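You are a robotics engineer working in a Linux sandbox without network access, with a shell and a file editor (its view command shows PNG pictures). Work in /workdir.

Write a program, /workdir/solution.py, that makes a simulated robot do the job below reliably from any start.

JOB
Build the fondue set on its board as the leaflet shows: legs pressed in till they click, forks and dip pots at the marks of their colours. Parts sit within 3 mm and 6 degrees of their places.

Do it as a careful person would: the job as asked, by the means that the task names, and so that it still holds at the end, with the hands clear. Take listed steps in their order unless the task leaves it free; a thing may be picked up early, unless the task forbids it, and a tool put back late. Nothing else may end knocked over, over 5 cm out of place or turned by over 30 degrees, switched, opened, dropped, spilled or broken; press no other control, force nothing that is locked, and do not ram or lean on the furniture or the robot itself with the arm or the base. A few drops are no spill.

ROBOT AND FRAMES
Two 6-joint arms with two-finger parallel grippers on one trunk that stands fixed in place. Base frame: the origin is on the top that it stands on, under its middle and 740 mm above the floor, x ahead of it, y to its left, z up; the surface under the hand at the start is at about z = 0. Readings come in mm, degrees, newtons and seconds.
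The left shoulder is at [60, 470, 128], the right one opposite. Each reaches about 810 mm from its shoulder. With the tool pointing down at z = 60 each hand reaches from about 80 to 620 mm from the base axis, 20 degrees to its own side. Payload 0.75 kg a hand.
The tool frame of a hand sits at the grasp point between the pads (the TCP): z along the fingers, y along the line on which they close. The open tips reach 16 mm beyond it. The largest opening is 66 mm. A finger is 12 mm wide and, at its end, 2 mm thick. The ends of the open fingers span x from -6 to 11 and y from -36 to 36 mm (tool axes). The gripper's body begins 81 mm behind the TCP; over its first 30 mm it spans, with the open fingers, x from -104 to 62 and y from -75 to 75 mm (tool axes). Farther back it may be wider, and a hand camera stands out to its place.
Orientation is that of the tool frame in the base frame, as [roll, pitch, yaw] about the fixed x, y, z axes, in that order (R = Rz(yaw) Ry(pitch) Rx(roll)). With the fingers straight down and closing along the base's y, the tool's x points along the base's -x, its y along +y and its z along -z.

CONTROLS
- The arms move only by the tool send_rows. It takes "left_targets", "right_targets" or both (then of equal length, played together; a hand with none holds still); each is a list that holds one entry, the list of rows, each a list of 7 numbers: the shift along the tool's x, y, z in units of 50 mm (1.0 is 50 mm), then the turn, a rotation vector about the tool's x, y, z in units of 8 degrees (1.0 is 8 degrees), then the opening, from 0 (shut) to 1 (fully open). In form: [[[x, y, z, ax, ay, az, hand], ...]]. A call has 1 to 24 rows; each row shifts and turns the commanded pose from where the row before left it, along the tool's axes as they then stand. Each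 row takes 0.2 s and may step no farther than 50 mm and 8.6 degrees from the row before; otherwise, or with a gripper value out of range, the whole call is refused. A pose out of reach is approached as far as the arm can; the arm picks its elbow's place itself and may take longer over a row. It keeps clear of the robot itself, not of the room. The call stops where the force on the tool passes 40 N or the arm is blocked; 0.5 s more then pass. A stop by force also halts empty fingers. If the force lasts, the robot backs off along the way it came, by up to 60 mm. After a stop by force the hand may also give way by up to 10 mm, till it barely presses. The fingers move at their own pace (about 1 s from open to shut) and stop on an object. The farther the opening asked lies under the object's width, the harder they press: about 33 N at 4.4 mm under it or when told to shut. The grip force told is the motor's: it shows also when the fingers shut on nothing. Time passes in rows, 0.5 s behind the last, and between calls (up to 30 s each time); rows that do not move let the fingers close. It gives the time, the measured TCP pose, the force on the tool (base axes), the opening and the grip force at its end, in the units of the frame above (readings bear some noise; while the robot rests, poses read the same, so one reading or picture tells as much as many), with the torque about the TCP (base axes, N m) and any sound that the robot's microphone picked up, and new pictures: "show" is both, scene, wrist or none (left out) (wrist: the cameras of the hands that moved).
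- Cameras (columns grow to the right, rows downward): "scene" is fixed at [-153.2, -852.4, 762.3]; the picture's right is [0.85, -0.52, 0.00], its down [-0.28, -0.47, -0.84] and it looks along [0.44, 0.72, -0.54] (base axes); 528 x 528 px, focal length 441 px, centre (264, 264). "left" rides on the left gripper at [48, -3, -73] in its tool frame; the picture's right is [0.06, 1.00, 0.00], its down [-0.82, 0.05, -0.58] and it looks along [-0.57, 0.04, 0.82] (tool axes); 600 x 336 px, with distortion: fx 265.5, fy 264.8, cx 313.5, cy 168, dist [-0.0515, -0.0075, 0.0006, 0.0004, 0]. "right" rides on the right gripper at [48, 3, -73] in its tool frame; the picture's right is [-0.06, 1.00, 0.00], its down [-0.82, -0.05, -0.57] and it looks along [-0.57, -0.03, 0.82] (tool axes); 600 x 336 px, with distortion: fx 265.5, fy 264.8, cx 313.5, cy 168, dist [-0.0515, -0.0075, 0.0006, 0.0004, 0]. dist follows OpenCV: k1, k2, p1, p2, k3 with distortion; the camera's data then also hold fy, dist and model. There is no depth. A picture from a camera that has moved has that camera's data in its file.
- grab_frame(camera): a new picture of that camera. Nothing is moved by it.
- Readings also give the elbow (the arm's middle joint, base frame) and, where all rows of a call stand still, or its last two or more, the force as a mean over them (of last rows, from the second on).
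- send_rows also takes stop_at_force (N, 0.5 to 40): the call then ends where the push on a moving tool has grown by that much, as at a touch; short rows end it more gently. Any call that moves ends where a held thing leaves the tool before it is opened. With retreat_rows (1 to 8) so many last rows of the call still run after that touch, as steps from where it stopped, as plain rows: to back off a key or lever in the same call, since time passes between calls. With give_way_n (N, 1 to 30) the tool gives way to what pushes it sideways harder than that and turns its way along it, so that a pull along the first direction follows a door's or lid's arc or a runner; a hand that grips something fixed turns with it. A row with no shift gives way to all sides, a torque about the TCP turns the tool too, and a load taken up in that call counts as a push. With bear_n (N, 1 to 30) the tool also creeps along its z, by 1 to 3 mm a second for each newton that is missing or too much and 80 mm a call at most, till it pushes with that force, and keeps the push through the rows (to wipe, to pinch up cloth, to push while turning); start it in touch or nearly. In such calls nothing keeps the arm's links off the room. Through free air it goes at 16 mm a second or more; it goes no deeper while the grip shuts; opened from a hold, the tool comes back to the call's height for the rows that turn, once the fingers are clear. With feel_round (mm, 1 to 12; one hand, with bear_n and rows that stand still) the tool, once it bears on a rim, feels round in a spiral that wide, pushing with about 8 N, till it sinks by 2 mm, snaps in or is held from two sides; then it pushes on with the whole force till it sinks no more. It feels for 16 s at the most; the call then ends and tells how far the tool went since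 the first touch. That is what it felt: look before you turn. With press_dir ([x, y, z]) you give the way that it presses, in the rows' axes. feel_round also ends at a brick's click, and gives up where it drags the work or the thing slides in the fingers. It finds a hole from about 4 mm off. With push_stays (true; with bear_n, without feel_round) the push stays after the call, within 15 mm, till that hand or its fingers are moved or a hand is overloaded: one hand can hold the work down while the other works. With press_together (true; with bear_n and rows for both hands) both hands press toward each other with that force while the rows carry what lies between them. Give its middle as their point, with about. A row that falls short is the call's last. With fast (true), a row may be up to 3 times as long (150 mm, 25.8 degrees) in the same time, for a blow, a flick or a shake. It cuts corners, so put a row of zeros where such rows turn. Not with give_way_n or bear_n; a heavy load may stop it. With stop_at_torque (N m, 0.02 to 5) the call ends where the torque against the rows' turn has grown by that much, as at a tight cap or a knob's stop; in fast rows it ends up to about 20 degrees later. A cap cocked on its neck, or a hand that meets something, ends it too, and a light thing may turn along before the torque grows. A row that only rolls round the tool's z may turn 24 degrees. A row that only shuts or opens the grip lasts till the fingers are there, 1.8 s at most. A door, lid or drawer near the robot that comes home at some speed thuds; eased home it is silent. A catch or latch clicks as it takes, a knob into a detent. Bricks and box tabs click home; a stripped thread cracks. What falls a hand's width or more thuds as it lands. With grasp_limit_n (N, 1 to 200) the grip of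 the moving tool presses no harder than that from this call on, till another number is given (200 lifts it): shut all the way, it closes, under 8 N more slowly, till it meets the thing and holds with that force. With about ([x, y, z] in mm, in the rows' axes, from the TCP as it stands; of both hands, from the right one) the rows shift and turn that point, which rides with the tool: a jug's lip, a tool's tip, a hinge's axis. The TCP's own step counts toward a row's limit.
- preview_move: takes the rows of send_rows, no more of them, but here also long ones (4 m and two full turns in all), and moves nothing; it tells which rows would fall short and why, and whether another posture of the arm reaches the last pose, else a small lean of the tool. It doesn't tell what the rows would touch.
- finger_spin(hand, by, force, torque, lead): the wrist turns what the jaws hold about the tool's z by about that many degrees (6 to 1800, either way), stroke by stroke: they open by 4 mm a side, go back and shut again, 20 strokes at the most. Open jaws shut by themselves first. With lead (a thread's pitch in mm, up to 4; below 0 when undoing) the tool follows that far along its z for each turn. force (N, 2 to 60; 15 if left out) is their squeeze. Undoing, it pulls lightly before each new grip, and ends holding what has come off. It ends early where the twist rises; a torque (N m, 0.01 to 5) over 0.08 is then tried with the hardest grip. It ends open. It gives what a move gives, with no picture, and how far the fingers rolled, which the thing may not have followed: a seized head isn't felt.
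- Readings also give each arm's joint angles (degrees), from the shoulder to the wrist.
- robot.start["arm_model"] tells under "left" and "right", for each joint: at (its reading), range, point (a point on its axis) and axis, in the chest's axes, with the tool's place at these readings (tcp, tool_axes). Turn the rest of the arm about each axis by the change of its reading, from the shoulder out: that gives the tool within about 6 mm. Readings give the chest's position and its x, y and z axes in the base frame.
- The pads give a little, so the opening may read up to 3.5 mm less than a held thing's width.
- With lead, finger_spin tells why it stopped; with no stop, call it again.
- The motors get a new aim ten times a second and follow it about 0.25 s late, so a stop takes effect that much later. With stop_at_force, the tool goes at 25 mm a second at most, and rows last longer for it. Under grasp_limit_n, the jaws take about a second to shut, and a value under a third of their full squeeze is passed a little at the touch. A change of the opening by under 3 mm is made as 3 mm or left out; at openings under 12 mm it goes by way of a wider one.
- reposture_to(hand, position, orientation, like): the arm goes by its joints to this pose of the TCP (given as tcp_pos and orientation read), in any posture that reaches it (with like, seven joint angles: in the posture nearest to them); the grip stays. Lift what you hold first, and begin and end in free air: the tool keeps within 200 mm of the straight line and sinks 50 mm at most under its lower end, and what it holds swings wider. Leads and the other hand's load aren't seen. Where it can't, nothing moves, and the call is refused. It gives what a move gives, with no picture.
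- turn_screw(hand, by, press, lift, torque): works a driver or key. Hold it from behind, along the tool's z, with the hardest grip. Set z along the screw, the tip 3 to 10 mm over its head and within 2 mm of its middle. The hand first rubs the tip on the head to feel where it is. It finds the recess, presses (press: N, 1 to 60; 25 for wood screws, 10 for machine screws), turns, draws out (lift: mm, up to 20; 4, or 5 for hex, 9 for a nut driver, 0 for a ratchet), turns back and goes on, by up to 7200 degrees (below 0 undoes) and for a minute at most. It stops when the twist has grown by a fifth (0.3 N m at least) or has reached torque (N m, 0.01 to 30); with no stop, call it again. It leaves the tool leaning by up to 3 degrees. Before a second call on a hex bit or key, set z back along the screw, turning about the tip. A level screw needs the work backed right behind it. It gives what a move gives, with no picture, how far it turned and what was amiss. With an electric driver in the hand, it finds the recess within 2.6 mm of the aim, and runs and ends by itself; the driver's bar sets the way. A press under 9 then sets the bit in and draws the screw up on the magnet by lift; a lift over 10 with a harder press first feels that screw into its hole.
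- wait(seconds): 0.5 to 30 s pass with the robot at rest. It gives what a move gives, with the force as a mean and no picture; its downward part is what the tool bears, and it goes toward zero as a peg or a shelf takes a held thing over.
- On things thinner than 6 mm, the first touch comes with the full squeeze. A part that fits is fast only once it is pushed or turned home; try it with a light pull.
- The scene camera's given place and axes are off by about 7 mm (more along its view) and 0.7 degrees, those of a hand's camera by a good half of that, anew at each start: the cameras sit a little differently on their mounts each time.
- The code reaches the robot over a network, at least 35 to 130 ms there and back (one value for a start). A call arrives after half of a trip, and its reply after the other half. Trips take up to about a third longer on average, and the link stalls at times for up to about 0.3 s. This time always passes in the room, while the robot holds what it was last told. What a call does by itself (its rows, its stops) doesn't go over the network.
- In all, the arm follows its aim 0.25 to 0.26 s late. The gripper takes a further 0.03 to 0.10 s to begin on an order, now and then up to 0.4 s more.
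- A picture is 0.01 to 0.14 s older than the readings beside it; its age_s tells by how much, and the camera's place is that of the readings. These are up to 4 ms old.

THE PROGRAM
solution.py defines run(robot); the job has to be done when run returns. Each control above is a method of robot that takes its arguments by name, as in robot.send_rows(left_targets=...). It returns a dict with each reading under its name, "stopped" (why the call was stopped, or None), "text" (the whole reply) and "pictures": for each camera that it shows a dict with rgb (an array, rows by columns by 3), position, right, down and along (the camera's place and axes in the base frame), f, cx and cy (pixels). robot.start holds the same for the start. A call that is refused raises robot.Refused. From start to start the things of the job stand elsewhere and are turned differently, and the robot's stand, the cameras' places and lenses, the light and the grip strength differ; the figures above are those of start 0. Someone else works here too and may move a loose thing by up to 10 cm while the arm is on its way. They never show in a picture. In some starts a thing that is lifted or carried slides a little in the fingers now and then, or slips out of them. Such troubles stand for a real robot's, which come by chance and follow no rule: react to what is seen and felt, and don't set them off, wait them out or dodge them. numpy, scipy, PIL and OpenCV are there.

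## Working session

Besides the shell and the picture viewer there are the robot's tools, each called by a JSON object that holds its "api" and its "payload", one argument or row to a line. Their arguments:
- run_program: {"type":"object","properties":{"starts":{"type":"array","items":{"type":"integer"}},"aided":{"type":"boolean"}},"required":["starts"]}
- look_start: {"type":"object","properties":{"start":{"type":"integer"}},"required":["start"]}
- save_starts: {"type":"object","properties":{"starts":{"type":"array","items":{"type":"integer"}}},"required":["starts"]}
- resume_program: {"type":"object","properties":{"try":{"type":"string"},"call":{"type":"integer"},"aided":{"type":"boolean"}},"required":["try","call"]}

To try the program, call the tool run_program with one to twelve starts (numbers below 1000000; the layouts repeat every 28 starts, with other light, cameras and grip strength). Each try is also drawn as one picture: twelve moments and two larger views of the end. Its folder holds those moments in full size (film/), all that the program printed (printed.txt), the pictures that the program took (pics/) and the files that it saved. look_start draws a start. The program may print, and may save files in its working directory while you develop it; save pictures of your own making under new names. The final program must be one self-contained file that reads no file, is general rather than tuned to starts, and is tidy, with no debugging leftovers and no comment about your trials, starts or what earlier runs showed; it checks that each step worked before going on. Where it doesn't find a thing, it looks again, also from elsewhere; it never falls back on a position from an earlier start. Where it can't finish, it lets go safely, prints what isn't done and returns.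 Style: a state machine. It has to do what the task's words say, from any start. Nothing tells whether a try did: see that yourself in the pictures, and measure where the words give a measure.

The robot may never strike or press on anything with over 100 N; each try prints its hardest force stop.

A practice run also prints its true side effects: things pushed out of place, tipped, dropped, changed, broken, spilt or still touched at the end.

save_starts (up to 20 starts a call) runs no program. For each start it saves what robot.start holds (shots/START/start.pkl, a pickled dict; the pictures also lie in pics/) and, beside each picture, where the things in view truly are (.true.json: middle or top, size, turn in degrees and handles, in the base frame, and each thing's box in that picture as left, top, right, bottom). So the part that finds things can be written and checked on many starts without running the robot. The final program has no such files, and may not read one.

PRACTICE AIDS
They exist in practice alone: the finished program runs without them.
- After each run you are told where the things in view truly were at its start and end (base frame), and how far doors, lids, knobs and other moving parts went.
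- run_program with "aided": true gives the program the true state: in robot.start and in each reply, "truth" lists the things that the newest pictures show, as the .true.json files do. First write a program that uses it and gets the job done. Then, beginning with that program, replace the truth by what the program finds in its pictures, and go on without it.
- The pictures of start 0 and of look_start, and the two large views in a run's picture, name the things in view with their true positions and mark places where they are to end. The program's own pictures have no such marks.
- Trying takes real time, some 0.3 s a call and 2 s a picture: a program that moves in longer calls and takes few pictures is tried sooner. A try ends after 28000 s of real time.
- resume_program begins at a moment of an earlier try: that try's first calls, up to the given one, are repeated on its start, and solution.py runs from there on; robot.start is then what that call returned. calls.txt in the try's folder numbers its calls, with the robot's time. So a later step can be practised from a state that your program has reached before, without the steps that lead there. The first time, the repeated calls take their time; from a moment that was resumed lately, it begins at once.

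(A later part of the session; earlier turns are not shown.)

View /workdir/tmp/a.png

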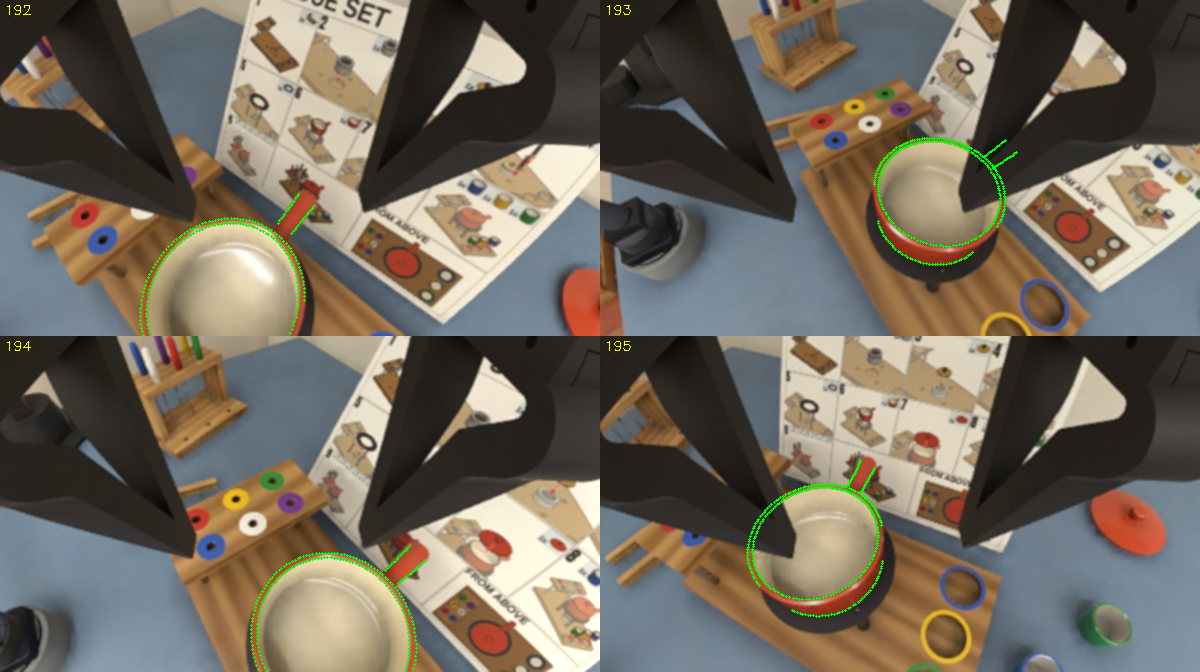

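```bash
cd /workdir && wc -l src/*.py && cat src/30_models.py
```

```text
  143 src/10_geom.py
  262 src/20_vision.py
  274 src/30_models.py
  302 src/40_arm.py
  227 src/50_plan.py
  162 src/60_scene.py
  499 src/70_job.py
 1869 total


# ---------------------------------------------------------------- solids

@dataclass(eq=False)
class Solid:
    """A box or, if `round`, a cylinder along its z, given by its middle and half sizes."""
    half: np.ndarray
    round: bool
    frame: np.ndarray

    def distance(self, points):
        """From points given as three rows of coordinates; zero inside."""
        x, y, z = abs(self.frame[:3, :3].T @ (np.reshape(points, (3, -1)) - self.frame[:3, 3:]))
        x, y = (np.sqrt(x * x + y * y), 0) if self.round else (x, y)
        return np.sqrt(sum(np.maximum(value - half, 0) ** 2 for value, half in zip((x, y, z), self.half)))

    def surface(self, step=12):
        counts = np.ceil(2 * self.half / step).astype(int) + 1
        if self.round:
            points = np.vstack([circles(z, self.half[0], count=3 * counts[0] + 3)
                                for z in np.linspace(-1, 1, counts[2]) * self.half[2]])
            return apply(self.frame, points)
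        grid = np.array(list(product(*[np.linspace(-1, 1, count) for count in counts])))
        return apply(self.frame, grid[abs(grid).max(1) == 1] * self.half)

    @property
    def extent(self):
        return abs(self.frame[:3, :3]) @ self.half

    @property
    def top(self):
        return self.frame[2, 3] + self.extent[2]


def box(x0, x1, y0, y1, z0, z1):
    low, high = np.array([x0, y0, z0], float), np.array([x1, y1, z1], float)
    return Solid((high - low) / 2, False, pose((high + low) / 2))


def post(radius, z0, z1, x=0.0, y=0.0):
    return Solid(np.array([radius, radius, (z1 - z0) / 2]), True, pose((x, y, (z0 + z1) / 2)))


def clearance(clouds, solids):
    """The least distance, up to 30 mm, from each cloud of points to the solids or the table."""
    clouds = np.ascontiguousarray(clouds.transpose(2, 0, 1))
    low, high = clouds.min(2).T, clouds.max(2).T
    least = np.minimum(low[:, 2], 30)
    for solid in solids:
        middle, extent = solid.frame[:3, 3], solid.extent
        near = np.maximum(middle - extent - high, low - middle - extent).max(1) < least
        if near.any():
            least[near] = np.minimum(least[near], solid.distance(clouds[:, near]).reshape(near.sum(), -1).min(1))
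    return least


# ---------------------------------------------------------------- the gripper, in the tool's frame

FULL_GAP = 66.0
PAD_X = 2.0
GRIPPER_BODY = np.vstack([solid.surface(step) for solid, step in (
    (box(-25, 25, -75, 75, -106, -79), 14), (box(-105, -39, -28, 28, -140, -96), 16),
    (box(36, 62, -12, 12, -92, -66), 14), (box(-32, 26, -34, 34, -235, -125), 30))])


def finger_points(gap):
    """Points on the two fingers, from sections given as z, least x, greatest x and thickness."""
    sections = np.array([(18, -5, 9, 2.5), (-38, -15, 21, 21), (-45, -17, 26, 29), (-81, -24, 26, 42)])
    depths = np.r_[np.linspace(18, -38, 8), -45, -57, -69]
    least, most, thick = (np.interp(-depths, -sections[:, 0], sections[:, k]) for k in (1, 2, 3))
    return [np.array([(x, side * (gap / 2 + y), z) for z, a, b, c in zip(depths, least, most, thick)
                      for x in (a, (a + b) / 2, b) for y in (0, c)]) for side in (-1, 1)]


def finger_hulls(gap):
    """What the camera sees of the fingers, as convex pieces."""
    tip = [(x, y, 17.5) for x in (-4, 7.5) for y in (0.6, 1.5)] + [(-17, 2.5, -58), (20.5, 20, -39), (-10, 20, -39)]
    root = [(-17, 2.5, -58), (21, 8, -41), (21.5, 31, -41), (19, 35, -44), (5, 42, -64)]
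    return [(np.array(hull) + gap / 2 * EY) * (1, side, 1) for hull in (tip, root) for side in (-1, 1)]


def finger_edges(gap):
    lines = [((-3.9, 1.2, 15), (-13.5, 1.2, -38), -EY), ((8.6, 0.9, 14), (18, 15.7, -25), EY + EZ),
             ((6.5, 0.3, 16.6), (-1.7, 1.1, 18.8), EZ - EY)]
    return [border((start + gap / 2 * EY) * mirror, (end + gap / 2 * EY) * mirror, out * mirror, "dark")
            for start, end, out in lines for mirror in ((1, -1, 1), (1, 1, 1))]


# ---------------------------------------------------------------- the fixtures

BOARD_TOP, RECESS_FLOOR, BRIDGE_TOP = 22.0, 11.0, 130.0
FORK_MARKS = {"purple": (50, 135), "white": (0, 135), "blue": (-50, 135),
              "green": (50, 175), "yellow": (0, 175), "red": (-50, 175)}
DIP_MARKS = {"blue": (68, -155), "yellow": (0, -155), "green": (-68, -155)}
SOCKETS = polar(rad([0, 240, 120]), 66)[:, :2]

BOARD = [box(-105, 105, -186, 200, 0, BOARD_TOP), box(-90, 90, 115, 195, 118, BRIDGE_TOP),
         post(5, BOARD_TOP, 118, 78, 155), post(5, BOARD_TOP, 118, -78, 155)]
BOARD_EDGES = [
    rim(31, 22.2, "dark"), border((105, -180, 22), (105, 190, 22), EX), border((-105, -180, 22), (-105, 190, 22), -EX),
    *(edge for at in SOCKETS for edge in carried([rim(4.15, 22.5, "dark"), rim(8.9, 22.7)], upright(*at))),
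    *(edge for colour, at in DIP_MARKS.items()
      for edge in carried([rim(31, 22.5, colour), rim(25.3, 22.5, colour, hollow=True)], upright(*at)))]
BRIDGE_EDGES = [
    *(border((x, 118, 130.3), (x, 192, 130.3), np.sign(x) * EX) for x in (-90, 90)),
    *(border((-85, y, 130.3), (85, y, 130.3), np.sign(y - 155) * EY) for y in (115, 195)),
    *(edge for colour, at in FORK_MARKS.items()
      for edge in carried([rim(14.9, 130.9, colour), rim(4.75, 130.9, "dark")], upright(*at)))]
BRIDGE_SIGNS = [Sign(circles(131, 10, count=6) + (*FORK_MARKS[colour], 0), colour)
                for colour in ("purple", "green", "blue", "red", "yellow", "white")]
DIP_MARK_SIGNS = [Sign(circles(22.5, 28, count=14) + (*at, 0), colour) for colour, at in DIP_MARKS.items()]

RACK = [box(-100, 100, -62, 65, 0, 20), box(-90, 90, -20, 60, 116, 128),
        box(-90, -76, -16, 56, 20, 116), box(76, 90, -16, 56, 20, 116)]
RACK_FORKS = {"purple": (0, 40), "green": (50, 0), "red": (0, 0), "blue": (-50, 40), "yellow": (50, 40),
              "white": (-50, 0)}
RACK_LEGS = [(60, -44), (0, -44), (-60, -44)]

RING_STAND_TOP = 18.0
RING_STAND = [box(-81, 81, 22, 34, 0, 18), box(-81, 81, -34, -22, 0, 18), box(-11, 11, -22, 22, 0, 12)]

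LEAFLET = [box(0, 190, -215, 215, 0, 5), *carried([box(0, 40, -215, 215, 0, 320)], pose(axes=turn(rad(14) * EY)))]
LEAFLET_SIGNS = [Sign(np.linspace((2, -200, 6), (2, 200, 6), 12), "cream"),
                 Sign(np.linspace((-12, -200, 0), (-12, 200, 0), 12), "cream", False),
                 Sign(np.array([(x, y, 0) for x in (0, 10) for y in (-225, 225)]), "cream", False)]

# In the robot's base frame: the arms' feet, the scene camera's stand and the limits of the working space.
ROBOT = [*(post(radius, 0, top, 60, y) for y in (-470, 470) for radius, top in ((108, 15), (76, 85), (60, 160))),
         post(60, 0, 120, -22), post(35, 0, 500, -22), box(-260, -30, -70, 70, 0, 700),
         box(800, 900, -900, 900, 0, 900),
         box(-200, 900, 870, 900, 0, 900), box(-200, 900, -900, -870, 0, 900)]


# ---------------------------------------------------------------- the parts

@dataclass(eq=False)
class Kind:
    """What a part looks like and how it is handled. Its frame stands upright under its middle."""
    edges: list
    solids: list
    signs: list
    pinch: tuple        # radius and height of the point between the pads
    depth: float        # how far that point lies beyond the TCP
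    width: float        # what the fingers close on
    opening: float      # the gap with which they come and go
    leans: tuple        # degrees, the best first
    sink: float         # how deep it enters its seat
    turns: int = 24     # its symmetry
    play: float = 0.5   # how well it is lined up before it is lowered
    shows_from: float = 8   # the height at which its edges begin
    hangs: float = 0    # how deep it hangs in a hole of the bridge, if it can't stand by itself
    shoulder: float = 0     # how high above its foot it grows wider, if that goes into the seat too
    off_mark: list = None   # surer edges for use away from the mark of its own colour
    stem: tuple = ()        # more edges, which show when it is seen from the side in the air

    @property
    def pads(self):
        """The point between the pads, in the tool's frame."""
        return np.array([PAD_X, 0, self.depth])

    @property
    def entries(self):
        """The heights above the seat at which it has to be lined up."""
        return [self.sink] + [self.sink - self.shoulder] * bool(self.shoulder)


HANDLE = pose((0, 0, 32.5), turn(rad(82) * EY))

BURNER = Kind([rim(19.95, 35.1, "dark", 1), rim(19.9, 34.1, "dark", -1), rim(29.6, 35.1), rim(29.7, 1.5, side=-1)],
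              [post(30, 0, 35)],
              [Sign(circles(35, 25), "cream"), Sign(circles(33, 6, 13, count=6), "black"),
               Sign(circles(35, 38), "cream", False), Sign(circles(35, 40), "black", False)],
              (0, 24), 8, 60, 66, (5, 15, 25, -5, -15), 11)
SNUFFER = Kind([rim(26.78, 9, "brass", 1), rim(26.76, 7.6, "brass", -1), rim(7.25, 23.1, "dark", 1),
                flanks(6.5, 14, 7.4, 22, "dark")], [post(27, 0, 10), post(8, 10, 24)],
               [Sign(circles(9, 20), "brass"), Sign(circles(22, 2, count=3), "black"),
                Sign(circles(9, 34), "brass", False)],
               (0, 19), 9.5, 14.4, 34, (5, 15, 25, -5), 8)
LEG = Kind([flanks(6.3, 21, 6.3, 72, "dark"), rim(7.6, 11, "dark", -1), rim(7.8, 81, "dark", 1),
            rim(7.8, 81, "bright", -1), flanks(2.9, 84, 1.6, 87)],
           [post(8, 11, 81), post(3.5, 0, 87)], [Sign(np.linspace(18 * EZ, 76 * EZ, 8), "black")],
           (0, 62), 6, 12.6, 32, (10, 20, 0, 30, 36), 11, shows_from=11, hangs=11)
# A leg slides through the fingers before it clicks, so it is pressed on its collar, astride its pin.
LEG_PIN = replace(LEG, pinch=(0, 83), depth=15.5, width=5.6, opening=9, leans=(10, 20, 30), sink=0, hangs=0)
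RING = Kind([rim(76.8, 6, "dark", 1), rim(76.8, 0.3, "dark", -1), rim(45.4, 6, "dark", -1, True),
             rim(45.2, 1, "dark", 1, True),
             *(edge for at in SOCKETS for edge in carried([rim(3.4, 6)], upright(*at)))], [post(77, 0, 6)],
            [Sign(circles(6, 54, 70), "black"), Sign(circles(6, 87, count=14), "black", False),
             Sign(circles(6, 12, 30, count=6), "black", False)],
            (61, 3), 10, 31.5, 44, (0, 10, 20), 6, 3)
LYING_RING = replace(RING, depth=16.5)      # off its rest, only the fingers' tips get beside it
POT = Kind([rim(59.7, 62.6, "red", hollow=True), rim(64.25, 63.1, side=1), rim(63.25, 15.8, side=-1),
            *carried([flanks(8.1, 80, 9.6, 116, "red")], HANDLE)],
           [post(65, 0, 63), *carried([post(11, 62, 124)], HANDLE)],
           [Sign(circles(62, 62.3, count=16), "red"), Sign(circles(62, 25, 50), "cream"),
            Sign(circles(62, 90), "red", False)],
           (61.5, 45), 2, 5, 28, (0, 10, 20), 8, 1)
HANDLE_SIGNS = [Sign(apply(HANDLE, np.linspace(85 * EZ, 118 * EZ, 6)), "red"),
                *(Sign(apply(HANDLE, [(0, y, z) for y in (-24, 24) for z in (100, 110, 120)]), tone, False)
                  for tone in ("red", "cream"))]
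LID = Kind([rim(64.5, 11.4, side=1), rim(64.5, 8, side=-1), rim(11.3, 39.3, side=1)],
           [post(65, 0, 14), post(35, 14, 22), post(13, 22, 40)],
           [Sign(circles(14, 30, 56), "red"), Sign(circles(10, 76, count=14), "red", False)],
           (0, 35), 8, 24, 46, (5, 15, 25, 35), 8)


def dip_kind(colour):
    return Kind([rim(22.45, 37.5, colour, hollow=True), rim(25.85, 37.1, side=1), flanks(24.2, 8, 25.5, 33),
                 rim(24.1, 2.75, side=-1)], [post(26, 0, 38)],
                [Sign(circles(37, 24.3, count=14), colour), Sign(circles(37, 7, 16, count=6), "cream"),
                 Sign(circles(37, 45), colour, False)],
                (0, 28), 5, 51, 66, (5, 15, 25, -5, -15), 11)


def fork_kind(colour):
    contrast = None if colour == "white" else colour
    handle = [flanks(6.95, 106, 6.9, 135), flanks(6.9, 135, 6.3, 153, contrast), rim(5, 159.8, contrast, 1)]
    return Kind([*handle, rim(6.2, 102, side=-1)], [post(7, 102, 160), post(2, 0, 102)],
                [Sign(np.linspace(108 * EZ, 156 * EZ, 8), colour)],
                (0, 128), 6, 13.8, 28, (5, 13, -3, 21, 30, 40), 102,
                play=0.8, shows_from=102, hangs=101, shoulder=86, off_mark=[*handle, rim(6.2, 102, contrast, -1)],
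                stem=(flanks(1.7, 30, 1.7, 82), flanks(4.2, 90, 4.2, 100)))


@dataclass(eq=False)
class Part:
    name: str
    kind: Kind
    seat: np.ndarray
    stored: np.ndarray = None   # its place in the rack
    frame: np.ndarray = None
    handled: bool = False
    placed: bool = False
    clicked: bool = False
    moves: int = 0
    failures: int = 0

    @property
    def in_rack(self):
        return self.stored is not None and not self.handled

    @property
    def solids(self):
        return [] if self.frame is None else carried(self.kind.solids, self.frame)

    def sits_at(self, frame, tolerance):
        """Whether the part, found at this frame, is in its seat."""
        miss = apply(frame - self.seat, self.kind.pinch[1] * EZ)
        return (norm(miss[:2]) < tolerance and abs(miss[2]) < 3.5 and tilt_of(frame) < rad(4)
                and (self.kind is not POT or abs(yaw_of(frame)) < rad(4)))

    def settle(self, frame):
        """Notes where the part has come to rest. A leg in its socket is done only once it has clicked."""
        is_leg = self.kind in (LEG, LEG_PIN)
        self.placed = self.clicked or self.sits_at(frame, 4 if is_leg else min(2.1 + 0.3 * self.failures, 2.8))
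        self.frame = self.seat if self.placed else frame
        if is_leg:
            self.kind, self.placed = LEG_PIN if self.placed else LEG, self.clicked


def parts_in_order():
    return [Part("burner", BURNER, upright(0, 0, RECESS_FLOOR)),
            Part("snuffer", SNUFFER, upright(0, 0, RECESS_FLOOR + 27.5)),
            *(Part(f"leg {k + 1}", LEG, upright(*SOCKETS[k], 12.5), upright(*RACK_LEGS[k], 9))
              for k in range(3)),
            Part("trivet ring", RING, upright(0, 0, 93.5)),
            Part("pot", POT, upright(0, 0, 92.3)),
            Part("lid", LID, upright(0, 0, 148.3)),
            *(Part(f"{colour} dip pot", dip_kind(colour), upright(*at, RECESS_FLOOR))
              for colour, at in DIP_MARKS.items()),
            *(Part(f"{colour} fork", fork_kind(colour), upright(*at, BRIDGE_TOP - 101),
                   upright(*RACK_FORKS[colour], 26))
              for colour, at in FORK_MARKS.items())]
```

```bash
cd /workdir && cat src/60_scene.py
```

```text
# ---------------------------------------------------------------- what stands where

STANDING = spread(6, 6, 0.7, 0.7, 0.7, 5)
NEARBY = spread(6, 6, 1.2, 0.1, 0.1, 3)
CLOSE_BY = spread(1.2, 1.2, 1.2, 0.05, 0.05, 0.3)
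LEVEL = spread(3, 3, 0.3, 0.2, 0.2, 3)
ASKEW = spread(3, 3, 3, 3, 3, 3)
STUCK = spread(3, 3, 6, 0.2, 0.2, 3)
TABLE_PLACES = places_around((0, 0), (372, 900), 6)


class Scene:
    """The fixtures and the parts, as far as they have been seen."""

    def __init__(self):
        self.parts = parts_in_order()
        self.fixtures, self.surroundings = {"board": BOARD}, []

    def solids(self, without=None):
        groups = [*self.fixtures.values(), *(part.solids for part in self.parts if part is not without)]
        return [solid for group in groups for solid in group]

    def obstacles(self, without=None):
        return self.solids(without) + self.surroundings

    def mask(self, view, frame, kind, without):
        """Hides what may stand between the camera and a part at this frame."""
        middle, eye = apply(frame, kind.pinch[1] * EZ), view.eye[:3, 3]
        rays = np.linspace(middle, eye, 30)[1:].T
        reach = kind.solids[0].half[0] + 25
        lowest = apply(frame, kind.shows_from * EZ)[2]
        before = [solid for solid in self.solids(without) if solid is not BOARD[0] and solid.top > lowest + 2
                  and solid.distance(rays).min() < reach and solid.distance(eye) < norm(middle - eye)]
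        return view.cover([solid.surface(20) for solid in before], 2)

    def fit(self, part, views, guess, prior=STANDING, pivot=None, windows=(12, 9, 6, 4, 2.5, 2)):
        sights = [(view, self.mask(view, guess, part.kind, part), part.kind.edges) for view in views]
        fit = fit_outline(sights, guess, prior, pivot, windows, floor_under(guess))
        trace("fit", None, part=part.name, views=views, masks=[s[1] for s in sights], guess=guess, fit=fit)  #D
        return fit

    def resting(self, part, views, frame):
        """Fits a part as resting level at the frame's height, unless it clearly doesn't."""
        other, snug = (self.fit(part, views, frame, prior) for prior in (STUCK if part.kind.hangs else ASKEW, LEVEL))
        return snug if snug.score > 0.78 * other.score else other

    def sights(self, views):
        return [(view, view.cover([BOARD[1].surface(40)], 0)) for view in views]

    def heights(self, part, places):
        """The top of whatever the part would stand on at each place."""
        heights = np.zeros(len(places))
        for solid in self.obstacles(part):
            distances = solid.distance(np.c_[places[:, :2], np.full(len(places), solid.frame[2, 3])].T)
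            heights = np.maximum(heights, solid.top * (distances < 0.4 * part.kind.solids[0].half[0]))
        return heights

    def confirm(self, part, views, candidates):
        """The frame of the part if its outline shows at one of the (score, frame) candidates."""
        found, sights = [], self.sights(views)
        for score, guess in candidates:
            middle = apply(guess, part.kind.pinch[1] * EZ)
            showing = [view for view, mask in sights if shows(view, view.hidden if part.kind.hangs else mask, middle)]
            near = sorted(showing, key=lambda view: norm(view.eye[:3, 3] - middle))[:3]
            if score > 0.5 and near:
                frame = upright(*self.fit(part, near, guess).frame[:2, 3], guess[2, 3])
                if part.kind is RING:
                    frame = frame @ upright(0, 0, 0, ring_yaw(near, frame))
                if part.kind is POT:
                    frame = handle_search(views, frame)[1]
                fit = (self.resting(part, near, frame) if part.handled
                       else self.fit(part, near, frame, windows=(5, 4, 2.5, 2)))
                trace("cand", None, part=part.name, score=score, fit=fit)  #D
                if fit.matched > 25 and fit.share > 0.45:
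                    found.append((score * fit.share, fit.frame if part.handled else level(fit.frame, guess[2, 3])))
        return max(found, key=lambda entry: entry[0])[1] if found else None

    def find_leaflet(self, views):
        places = places_around((250, 50), (130, 250), 10, rad(np.arange(-36, 37, 3)))
        score, frame = best_places(LEAFLET_SIGNS, self.sights(views), places)[0]
        trace("leaflet", None, score=score, frame=frame)  #D
        if score > 0.7:
            self.fixtures["leaflet"] = carried(LEAFLET, frame)

    def find_rack(self, views):
        """Finds the rack by the forks that are still in it, and with it all that it holds."""
        sights = self.sights(views)
        stock = [part for part in self.parts if part.in_rack]
        forks = [part for part in stock if part.kind is not LEG]
        if len(forks) < 2:
            return
        signs = [replace(sign, points=apply(part.stored, sign.points)) for part in forks for sign in part.kind.signs]
        edges = [edge for part in forks for edge in carried(part.kind.edges, part.stored)]
        places = places_around((0, 560), (300, 360), 8, rad(np.arange(-84, 85, 6)))
        score, frame = best_places(signs, sights, places)[0]
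        near = [(view, mask, edges) for view, mask in sights if shows(view, mask, frame[:3, 3] + 150 * EZ)]
        if score > 0.55 and near:
            fit = fit_outline(near, frame, spread(6, 6, 1, 0.3, 0.3, 4))
            trace("rack", None, score=score, fit=fit)  #D
            if fit.share > 0.35:
                self.fixtures["rack"] = carried(RACK, level(fit.frame, 0))
                for part in stock:
                    part.frame = level(fit.frame, 0) @ part.stored

    def find_on_table(self, part, views):
        on_stand = part.kind is RING and not part.handled
        places = TABLE_PLACES[self.heights(part, TABLE_PLACES) <= RING_STAND_TOP * on_stand]
        candidates = best_places(part.kind.signs, self.sights(views), places, RING_STAND_TOP * on_stand, 3)
        part.frame = self.confirm(part, views, candidates)
        if on_stand and part.frame is not None:
            self.fixtures["stand"] = carried(RING_STAND, level(part.frame, 0))

    def find_near(self, part, views, last):
        """Looks for a part at its last place, in its seat, and on whatever there is around."""
        candidates = [(1, level(frame)) for frame in [last] + [part.seat] * part.handled]
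        if not part.kind.hangs and part.kind is not LEG_PIN:
            places = places_around(last[:2, 3], 180, 4)
            heights = self.heights(part, places)
            for z in np.unique(heights[heights < 170]):
                candidates += best_places(part.kind.signs, self.sights(views), places[heights == z], z, 3)
        part.frame = self.confirm(part, views, candidates)
        if part.frame is None and part.in_rack:
            self.find_rack(views)

    def find_all(self, views):
        """Looks for whatever is still missing. Tells whether all has been found."""
        if "leaflet" not in self.fixtures:
            self.find_leaflet(views)
        if any(part.in_rack and part.frame is None for part in self.parts):
            self.find_rack(views)
        for part in sorted(self.parts, key=lambda part: part.kind is BURNER):
            if part.frame is None and part.stored is None:
                self.find_on_table(part, views)
        return "leaflet" in self.fixtures and all(part.frame is not None for part in self.parts)


def floor_under(frame):
    """The height under which a part is hidden in the board."""
    return BOARD_TOP if BOARD[0].distance((*frame[:2, 3], 1))[0] == 0 else -np.inf


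def shows(view, mask, point):
    return view.depth(point) > 40 and sample(mask, view.project(point[None, None]), 1)[0, 0] == 0


def handle_search(views, frame):
    """How well the pot's handle shows beside its body, and the pot's frame turned that way."""
    body = apply(frame, POT.solids[0].surface())
    places = places_around(frame[:2, 3], 0, 1, rad(np.arange(0, 360, 2)))
    return best_places(HANDLE_SIGNS, [(view, view.cover([body], 1)) for view in views], places, frame[2, 3])[0]


def ring_yaw(views, frame):
    """The turn at which the ring's three holes differ most from the band round them."""
    def contrast(view, yaw):
        holes = apply(upright(*frame[:3, 3], yaw), np.c_[SOCKETS, np.full(3, 6.0)])[:, None]
        inner, outer = (view.project(holes + circles(0, radius, count=8)) for radius in (1.8, 6.5))
        change = norm(sample(view.rgb, inner) - np.median(sample(view.rgb, outer), 1)[:, None], axis=-1).mean(1)
        return np.minimum(change, 30) @ (sample(view.hidden, outer, 1).max(1) == 0)
    return max(rad(np.arange(-60, 60, 2)), key=lambda yaw: sum(contrast(view, yaw) for view in views))
```

```bash
cd /workdir && sed -n 1,260p src/70_job.py
```

```text
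# ---------------------------------------------------------------- the job

SURVEY_ROUNDS = [[(75, 250, 0), (40, 300, 0), (5, 300, 0), (-30, 260, 0)],
                 [(-25, 380, 10), (5, 400, 0), (35, 400, -30), (65, 380, 25)],
                 [(80, 180, 10), (30, 180, 0), (-30, 180, -30), (-10, 400, 70)]]
FIRST_LOOKS = [(25, 260, 55), (50, 330, 25), (15, 300, 85), (0, 260, 80), (60, 380, 10)]
UNKNOWN_ROOM = [box(-400, 400, -900, 900, 0, 180), box(130, 400, -900, 900, 0, 300)]
MOST_FAILURES, MOST_MOVES, MOST_STOPS, MOST_INSPECTIONS = 7, 12, 20, 3
# How a part may lie in the fingers, in level axes that face as the tool does.
GRIPPED = spread(0.3, 0.6, 0.7, 0.8, 0.2, 2)
UNMOVED = spread(0.05, 0.1, 0.05, 0.1, 0.05, 0.3)
SLID = spread(0.6, 0.3, 1.2, 0.8, 0.3, 3)
SWUNG = spread(0.3, 0.3, 1.2, 2.5, 2.5, 3)
SIGHTED = spread(1, 1, 1, 0.5, 2, 0.1)
SLIDES = (0, 1.5, 3, 5, 7.5, 10.5, 14, -1.5, -3, -7)    # mm downwards
SWINGS = (0, -3, 3, -7, 7)                              # degrees
# Where a part is tried after it has jammed on the rim: forwards and sideways, in steps of three times its play.
FEELERS = [(0, 0), (0, 0), (1, 0), (-1, 0), (0, 1), (0, -1), (2, 0), (-2, 0),
           (1.5, 1), (-1.5, -1), (1.5, -1), (-1.5, 1)]


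class State(Enum):
    CALIBRATE = auto()
    SURVEY = auto()
    CHOOSE = auto()
    SEARCH = auto()
    PLAN = auto()
    APPROACH = auto()
    GRASP = auto()
    LIFT = auto()
    CARRY = auto()
    ALIGN = auto()
    LOWER = auto()
    SIGHT = auto()
    PRESS = auto()
    RELEASE = auto()
    VERIFY = auto()
    INSPECT = auto()
    RECOVER = auto()
    FINISH = auto()


class Job:
    """The state machine. Each state is the method of its name and returns the next state."""

    def __init__(self, robot):
        self.robot = robot
        self.arms = [Arm(robot, "left"), Arm(robot, "right")]
        self.scene = Scene()
        self.views = []
        self.part = self.transfer = None
        self.held = None    # the part's frame in the tool's, while it is gripped
        self.stops = self.inspections = 0

    def run(self, state=State.CALIBRATE):
        while state is not None:
            trace("state", None, state=state, job=self)  #D
            try:
                state = getattr(self, state.name.lower())()
            except (Halted, self.robot.Refused) as reason:
                print(f"Stopped in {state.name}: {reason}")
                trace("halt", None, reason=str(reason))  #D
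                state = None if state is State.FINISH else State.RECOVER

    # ------------------------------------------------------------ helpers

    @property
    def arm(self):
        return self.transfer.arm

    @property
    def load(self):
        """Points on the held part, in the tool's frame."""
        return apply(self.held, np.vstack([solid.surface() for solid in self.part.kind.solids]))

    def other(self, arm):
        return self.arms[arm is self.arms[0]]

    def nearest(self, frame):
        """The arm nearest to a frame, with the other one out of its way."""
        arm = min(self.arms, key=lambda arm: norm((arm.base - frame)[:2, 3]))
        self.park(self.other(arm))
        return arm

    def look(self, arm):
        view = arm.look()
        arm.correct(view, self.scene.solids())
        return view

    def views_from(self, arm, stations):
        """Takes a picture at each of these joint angles that the arm gets to."""
        for q in stations:
            with suppress(OutOfReach):
                self.travel(arm, q)
                arm.grip(FULL_GAP)
                yield self.look(arm)

    def travel(self, arm, goal):
        loaded = self.held is not None and arm is self.arm
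        solids = self.scene.obstacles(self.part if loaded else None) + self.other(arm).solids
        corners = plan_path(arm, goal, max(arm.gap, arm.opening), solids, self.load if loaded else None)
        if corners is None:
            raise OutOfReach("no free way")
        arm.sweep(corners)

    def park(self, arm):
        home = overlook(arm, -10, 230)
        if abs(arm.q - home).max() > 0.2:
            self.travel(arm, home)

    def observe(self):
        """Looks at the part where it should stand, and fits it in all pictures since the arm came."""
        part, view = self.part, self.look(self.arm)
        prior = ASKEW if part.kind is LEG_PIN or tilt_of(part.frame) > 0.01 else NEARBY
        alone = self.scene.fit(part, [view], part.frame, prior)
        self.views.append(view)
        guess = shifted(part.frame, (alone.frame - part.frame)[:3, 3] * (1, 1, 0))
        return alone.good and self.scene.fit(part, self.views, guess, prior, windows=(6, 4, 2.5, 2))

    def observe_held(self, just_gripped=False, touching=False):
        """Looks at the part between the fingers, and notes how it lies there. A part that hangs from them
        may slide at any time, but swings only where it touches something."""
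        arm, part = self.arm, self.part
        if not self.holding():
            raise Halted(f"the {part.name} isn't in the fingers")
        view = arm.look()
        part.frame = arm.tool @ self.held
        arm.correct(view, self.scene.solids())
        axes, pinch = np.kron(np.eye(2), level(arm.tool)[:3, :3]), apply(arm.tool, part.kind.pads)
        expected, hinge = arm.tool @ self.held, arm.tool[:3, 0 if part.kind.pinch[0] else 1]
        off_mark = part.kind.off_mark and norm((expected - part.seat)[:2, 3]) > 100
        edges = part.kind.off_mark if off_mark else part.kind.edges
        sights = [(view, self.scene.mask(view, expected, part.kind, part), edges)]
        windows = (8, 6, 4, 2.5, 2) if just_gripped and off_mark else (4, 2.5, 2)

        def fitted(prior, down=0, swing=0):
            guess = shifted(swung(expected, pinch, rad(swing) * hinge), -down * EZ)
            return fit_outline(sights, guess, axes @ prior @ axes.T, pinch, windows, floor_under(guess))

        def merit(fit):
            change = twist_between(pose(pinch), fit.frame @ inverse(expected) @ pose(pinch))
            return fit.score - 0.4 * (norm(change[:3]) + deg(norm(change[3:])))
        fit = fitted(GRIPPED if just_gripped else UNMOVED)
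        hangs_free = part.kind.hangs and not (touching or self.transfer.entered)
        changes = product([SLID], SLIDES, [0]) if hangs_free else product([SWUNG], SLIDES, SWINGS)
        slid = fit if just_gripped else max((fitted(*change) for change in changes), key=merit)
        trace("held", arm, change=twist_between(self.held, inverse(arm.tool) @ fit.frame) * np.r_[1, 1, 1, 57.3, 57.3, 57.3], slid=twist_between(self.held, inverse(arm.tool) @ slid.frame) * np.r_[1, 1, 1, 57.3, 57.3, 57.3], scores=np.array([fit.score, slid.score, fit.share, slid.share]), took=merit(slid) > 1.1 * fit.score + 2.5, at=fit.frame[:3, 3], view=view)  #D
        if merit(slid) > 1.1 * fit.score + 2.5:
            fit = slid
        trace("fit", None, part=part.name, views=[view], masks=[sights[0][1]], guess=expected, fit=fit)  #D
        if fit.matched > 7 and fit.share > 0.35:
            self.held = inverse(arm.tool) @ fit.frame
        part.frame = arm.tool @ self.held

    def look_from_afar(self, frame):
        """Fits the part from farther up, where the fingers hide less of it, such as the pot's handle."""
        arm, part = self.arm, self.part
        for side in rad([0, 180, 90, 270]):
            target = apply(level(frame), polar(side, 70 if part.kind is POT else 10) + part.kind.pinch[1] * EZ)
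            candidates = viewpoints(arm, target, 260 if part.kind is POT else 200, self.scene.obstacles(), (0, -12, 12))
            stations = most_varied(candidates, 1 if part.kind is POT else 1 + round(deg(side) / 90))
            for view in self.views_from(arm, stations[-1:]):
                fit = self.scene.resting(part, [view], frame)
                if fit.good and part.kind is not POT:
                    return fit
                score, turned = handle_search([view], fit.frame) if fit.good else (0, None)
                trace("handle", arm, score=score, turned=turned, view=view)  #D
                if score > 0.8:
                    return self.scene.resting(part, [view], turned)
        return None

    def holding(self):
        width = self.part.kind.width
        return self.held is not None and max(width - 5, width / 2) < self.arm.gap < width + 4

    def failed(self, reason):
        self.part.failures += 1
        print(f"Trouble with the {self.part.name}: {reason}.")
        trace("failed", None, part=self.part.name, reason=reason)  #D

    @property
    def target(self):
        """The held part's goal or, after a jam, the next place beside it. The ring is tried turned."""
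        forwards, sideways = 3 * self.part.kind.play * np.array(FEELERS[self.transfer.jams])
        goal, axes = self.transfer.goal, level(self.arm.tool)[:3, :3]
        if self.part.kind is RING:
            return nudged(goal, np.r_[axes @ (0, sideways, 0), rad(forwards) * EZ])
        return shifted(goal, axes @ (forwards, sideways, 0))

    def tool_for(self, height):
        """The tool's pose that has the held part so high above its target."""
        return shifted(self.target, height * EZ) @ inverse(self.held)

    def put_back(self):
        self.transfer = replace(self.transfer, goal=self.transfer.origin, final=False)
        return State.LIFT

    def let_go(self):
        arm, part = self.arm, self.part
        if self.held is not None:
            part.frame, self.held = arm.tool @ self.held, None
        part.clicked = part.kind in (LEG, LEG_PIN) and (part.clicked or self.transfer.final and arm.clicked)
        arm.grip(part.kind.opening)
        if arm.tool[2, 3] < 230:
            arm.straight(backed_off(arm.tool))

    def set_down(self):
        """Lowers the held part onto whatever lies under it."""
        arm = self.arm
        path = arm.line(arm.tool, shifted(arm.tool, -arm.tool[2, 3] * EZ), 3)
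        room = room_around(arm, path, arm.gap, self.scene.obstacles(self.part), self.load).min(1)
        arm.follow(path[:np.argmax(room < 1) + 1], free=False)

    # ------------------------------------------------------------ states

    def calibrate(self):
        for arm in sorted(self.arms, key=lambda arm: -abs(arm.q[0])):
            arm.retake_aim()
            arm.sweep([overlook(arm, -10, 230)])
        for arm in self.arms:
            arm.send([np.zeros(6)])
            calibration = Calibration(arm)
            for station in FIRST_LOOKS:
                arm.sweep([overlook(arm, *station)])
                if calibration.add() and len(calibration.sightings) > 1:
                    break
            if not calibration.sightings:
                print(f"The {arm.side} arm's camera didn't find the board.")
                return State.FINISH
            around = carried(ROBOT, arm.base @ inverse(arm.shoulder)) + BOARD + UNKNOWN_ROOM
            target = np.array([0, 90, 70] if arm.side == "left" else [0, -90, 20])
            candidates = [q for distance in (280, 340, 400)
                          for q in viewpoints(arm, target, distance, around, (0, 12, -12, 25))]
            for q in sorted(most_varied(candidates, 6), key=lambda q: q[5]):
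                arm.sweep(plan_path(arm, q, FULL_GAP, around) or [arm.q])
                calibration.add()
            self.views += calibration.finish()
            arm.sweep(plan_path(arm, overlook(arm, -10, 230), FULL_GAP, around) or [arm.q])
        left, right = (arm.base[:2, 3] for arm in self.arms)
        heading = np.arctan2(right[0] - left[0], left[1] - right[1])
        self.scene.surroundings = carried(ROBOT, upright(*(left + right) / 2, 0, heading) @ upright(-60, 0))
        return State.SURVEY

    def survey(self):
        """Looks over the table, from more and more places, till all is found."""
        for arm in self.arms:
            self.park(arm)
            arm.grip(FULL_GAP)
        for stations in SURVEY_ROUNDS:
            for arm in self.arms:
                for station in stations:
                    arm.sweep([overlook(arm, *station)])
                    self.views.append(arm.look())
                arm.sweep([overlook(arm, -10, 230)])
            if self.scene.find_all(self.views):
                break
        self.views = []
        return State.CHOOSE
```

```bash
cd /workdir && sed -n 260,500p src/70_job.py
```

```text
        return State.CHOOSE

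    def choose(self):
        self.part = next((part for part in self.scene.parts if not part.placed), None)
        return State.INSPECT if self.part is None else State.PLAN

    def search(self):
        """Looks for the part round where it was last, from several sides."""
        part, views = self.part, []
        last, part.frame = part.frame, None
        if last is None:
            return State.PLAN
        arm = self.nearest(last)
        candidates = viewpoints(arm, (*last[:2, 3], 40 + part.kind.hangs), 330, self.scene.obstacles())
        for view in self.views_from(arm, most_varied(candidates, 4)):
            views.append(view)
            self.scene.find_near(part, views, last)
            if part.frame is not None and (len(views) > 1 or not part.handled):
                break
        if part.frame is not None or part.clicked:
            part.settle(part.frame)
        return State.CHOOSE

    def plan(self):
        part = self.part
        part.moves += 1
        if part.failures > MOST_FAILURES or part.moves > MOST_MOVES:
            return State.FINISH
        if part.frame is None:
            part.failures += 3
            self.views = []
            return State.SURVEY
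        transfer = plan_transfer(self.arms, part, self.scene.obstacles(part))
        if transfer is None:
            print(f"No way to handle the {part.name}.")
            return State.FINISH
        self.transfer = transfer
        return State.APPROACH

    def approach(self):
        arm, part = self.arm, self.part
        arm.heard = []
        self.park(self.other(arm))
        arm.retake_aim()
        if part.kind is POT:
            fit = self.look_from_afar(part.frame)
            if not fit:
                return State.SEARCH
            part.frame = fit.frame if part.handled else level(fit.frame, part.frame[2, 3])
            self.transfer = plan_transfer(self.arms, part, self.scene.obstacles(part)) or self.transfer
            if self.arm is not arm:
                return State.PLAN
        arm.grip(part.kind.opening)
        self.travel(arm, arm.joints_for(backed_off(part.frame @ self.transfer.grasp)))
        self.views = []
        return State.GRASP

    def grasp(self):
        """Closes in on the part in two steps, looking before each, and grips it."""
        arm, part, kind = self.arm, self.part, self.part.kind
        for distance in (34, 9 * (kind is LEG_PIN)):
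            fit = self.observe()
            if not fit:
                self.failed("not where it was")
                return State.SEARCH
            moved = (fit.frame - part.frame)[:3, 3] * (1, 1, 0)
            part.frame = shifted(part.frame, moved)
            if norm(moved) > 8:
                return State.PLAN if part.handled else State.SEARCH
            tool = backed_off(fit.frame @ self.transfer.grasp, distance)
            arm.straight(tool)
        for _ in range(3):
            miss = apply(inverse(tool) @ arm.tool, kind.pads) - kind.pads
            trace("graspmiss", arm, miss=miss)  #D
            if (abs(miss) < (1.5, 1, 2)).all():
                break
            arm.run_up(tool, -14 * tool[:3, 2])
        part.handled = True
        if kind is LEG_PIN:
            arm.straight(fit.frame @ self.transfer.grasp, 4, free=False)
            return State.PRESS
        close = self.scene.fit(part, [self.look(arm)], fit.frame, CLOSE_BY, apply(arm.tool, kind.pads), (6, 4, 2.5, 2))
        self.transfer.origin = close.frame if close.good else fit.frame
        trace("gripping", arm, miss=apply(inverse(tool) @ arm.tool, kind.pads) - kind.pads, close=(close.frame - fit.frame)[:3, 3] @ arm.tool[:3, :3], good=close.good)  #D
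        self.held = inverse(arm.tool) @ self.transfer.origin
        self.held[1, 3] -= apply(self.held @ self.transfer.grasp, kind.pads)[1]
        arm.grip(0)
        self.observe_held(just_gripped=True)
        return State.LIFT

    def lift(self):
        """Raises the part clear of the place that it is at."""
        part, transfer = self.part, self.transfer
        transfer.entered = transfer.jams = 0
        place = min(transfer.origin, transfer.goal, part.seat, key=lambda frame: norm((frame - part.frame)[:2, 3]))
        height = max(place[2, 3] + part.kind.sink + HOVER, part.frame[2, 3])
        self.arm.straight(level(part.frame, height) @ inverse(self.held))
        self.observe_held()
        return State.CARRY

    def carry(self):
        self.travel(self.arm, self.arm.joints_for(self.tool_for(self.part.kind.sink + HOVER)))
        self.observe_held()
        return State.ALIGN

    def align(self):
        """Lines up what enters the goal next, just above it."""
        kind, transfer = self.part.kind, self.transfer
        entry = kind.entries[transfer.entered]
        for attempt in range(7):
            self.arm.run_up(self.tool_for(entry + 8), (HOVER - 8) * EZ)
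            self.observe_held()
            miss = apply(self.part.frame - self.target, (kind.sink - entry) * EZ)
            trace("aligned", self.arm, miss=miss)  #D
            if norm(miss[:2]) < kind.play * (1 + 0.2 * attempt):
                break
        return State.LOWER

    def lower(self):
        part, transfer = self.part, self.transfer
        entry = part.kind.entries[transfer.entered]
        last = entry == part.kind.entries[-1]
        height = 0 if last else entry - 12
        self.arm.straight(self.tool_for(height), 4, free=False)
        self.observe_held(touching=True)
        miss = apply(part.frame - transfer.goal, (part.kind.sink - entry) * EZ)
        trace("lowered", self.arm, miss=miss)  #D
        if miss[2] < height + 3.3:
            transfer.entered, transfer.jams = transfer.entered + 1, 0
            return State.RELEASE if last else State.ALIGN
        transfer.jams += 1
        trace("jam", None, part=part.name, jams=transfer.jams)  #D
        outside = part.kind.hangs and not transfer.entered
        if transfer.jams < (len(FEELERS) if outside else 6):
            return State.SIGHT if outside else State.ALIGN
        self.failed("it doesn't go down")
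        if transfer.entered or transfer.goal is transfer.origin and not part.kind.hangs:
            return State.RELEASE
        return State.FINISH if part.failures > MOST_FAILURES else self.put_back()

    def sight(self):
        """Lets the other arm's camera see from the side how far the jammed part has swung in the fingers."""
        arm, helper, part = self.arm, self.other(self.arm), self.part
        arm.straight(self.tool_for(part.kind.sink + HOVER))
        self.observe_held()
        pinch, hinge = apply(arm.tool, part.kind.pads), arm.tool[:3, 1]
        middle = (pinch + part.frame[:3, 3]) / 2

        def sideways(q):
            ray = middle - (helper.tool_at(q) @ helper.mount)[:3, 3]
            return abs(ray @ hinge) / norm(ray)
        stations = viewpoints(helper, middle, 250, self.scene.obstacles() + arm.solids, (30, 45, 15))
        trace("stations", helper, n=len(stations), side=np.round(sorted(map(sideways, stations))[::-1][:5], 2))  #D
        for view in self.views_from(helper, sorted(stations, key=sideways)[-1:]):
            hand = [apply(arm.tool, hull) for hull in (*finger_points(arm.gap), GRIPPER_BODY)]
            sights = [(view, view.cover(hand), [*part.kind.edges, *part.kind.stem])]
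            axes = np.kron(np.eye(2), level(arm.tool)[:3, :3])
            fits = [fit_outline(sights, swung(part.frame, pinch, rad(swing) * hinge), axes @ SIGHTED @ axes.T, pinch,
                                (4, 2.5, 2)) for swing in np.arange(-24, 25, 1.5)]
            fit = max(fits, key=lambda fit: fit.score)
            was, now = part.frame[:3, 3] - pinch, fit.frame[:3, 3] - pinch
            angle = np.arctan2(np.cross(was, now) @ hinge, was @ now)
            trace("fit", None, part=part.name, views=[view], masks=[sights[0][1]], guess=part.frame, fit=fit)  #D
            trace("sighted", helper, view=view, fit=fit, angle=deg(angle), scores=np.round([f.score for f in fits]).astype(int))  #D
            if fit.good:
                self.held = inverse(arm.tool) @ swung(part.frame, pinch, angle * hinge)
        return State.ALIGN

    def press(self):
        self.arm.grip(0)
        self.arm.press_down()
        return State.RELEASE

    def release(self):
        self.let_go()
        return State.VERIFY

    def verify(self):
        part, kind, transfer = self.part, self.part.kind, self.transfer
        fit = self.scene.resting(part, [self.look(self.arm)], transfer.goal)
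        if kind is POT or not fit.good:
            fit = self.look_from_afar(fit.frame if fit.good else transfer.goal)
        if not fit and not part.clicked:
            self.failed("not seen at its place")
            return State.SEARCH
        trace("verify", None, part=part.name, miss=np.r_[apply(fit.frame - transfer.goal, kind.pinch[1] * EZ), deg(twist_between(transfer.goal, fit.frame)[3:])] if fit else np.zeros(6), heard=self.arm.heard)  #D
        part.settle(fit.frame if fit else part.seat)
        if transfer.final and not part.placed and part.kind is kind:
            self.failed("not seated")
        return State.CHOOSE

    def inspect(self):
        """Looks at the finished set. What seems to have left its seat is looked for and done again."""
        self.inspections += 1
        for word in ("fork", "lid", "dip pot") if self.inspections <= MOST_INSPECTIONS else ():
            group = [part for part in self.scene.parts if part.name.endswith(word)]
            middle = np.mean([apply(part.seat, part.kind.pinch[1] * EZ) for part in group], 0)
            arm = self.nearest(pose(middle))
            for view in self.views_from(arm, viewpoints(arm, middle, 240, self.scene.obstacles())[:1]):
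                for part in group:
                    fit = self.scene.resting(part, [view], part.seat)
                    trace("inspect", None, part=part.name, fit=fit, miss=apply(fit.frame - part.seat, part.kind.pinch[1] * EZ))  #D
                    if fit.shown > 25 and not (fit.share > 0.35 and part.sits_at(fit.frame, 4)):
                        self.part, part.placed = part, False
                        return State.SEARCH
        return State.FINISH

    def recover(self):
        """After a stop: goes on if the part is still held, and else backs off and looks for it."""
        self.stops += 1
        if self.stops > MOST_STOPS:
            return State.FINISH
        if self.part is None or self.transfer is None:
            return State.CHOOSE if self.scene.surroundings else State.CALIBRATE
        self.failed("stopped")
        if self.holding():
            self.observe_held()
            return State.LIFT if self.part.failures % 3 else self.put_back()
        self.let_go()
        return State.SEARCH

    def finish(self):
        for part in self.scene.parts:
            if not part.placed:
                print(f"Not done: the {part.name} isn't in its place.")
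        if self.part is not None and not self.part.placed and self.held is None and self.part.failures < 99:  #D
            i = self.scene.parts.index(self.part); self.part.failures = 99  #D
            for p in self.scene.parts[i:max(i + 1, 8)]: p.placed = True  #D
            self.inspections = 9; return State.CHOOSE  #D
        if self.held is not None:
            with suppress(Halted):
                self.set_down()
            self.let_go()
        for arm in self.arms:
            with suppress(Halted):
                self.park(arm)


def run(robot):
    Job(robot).run()
```

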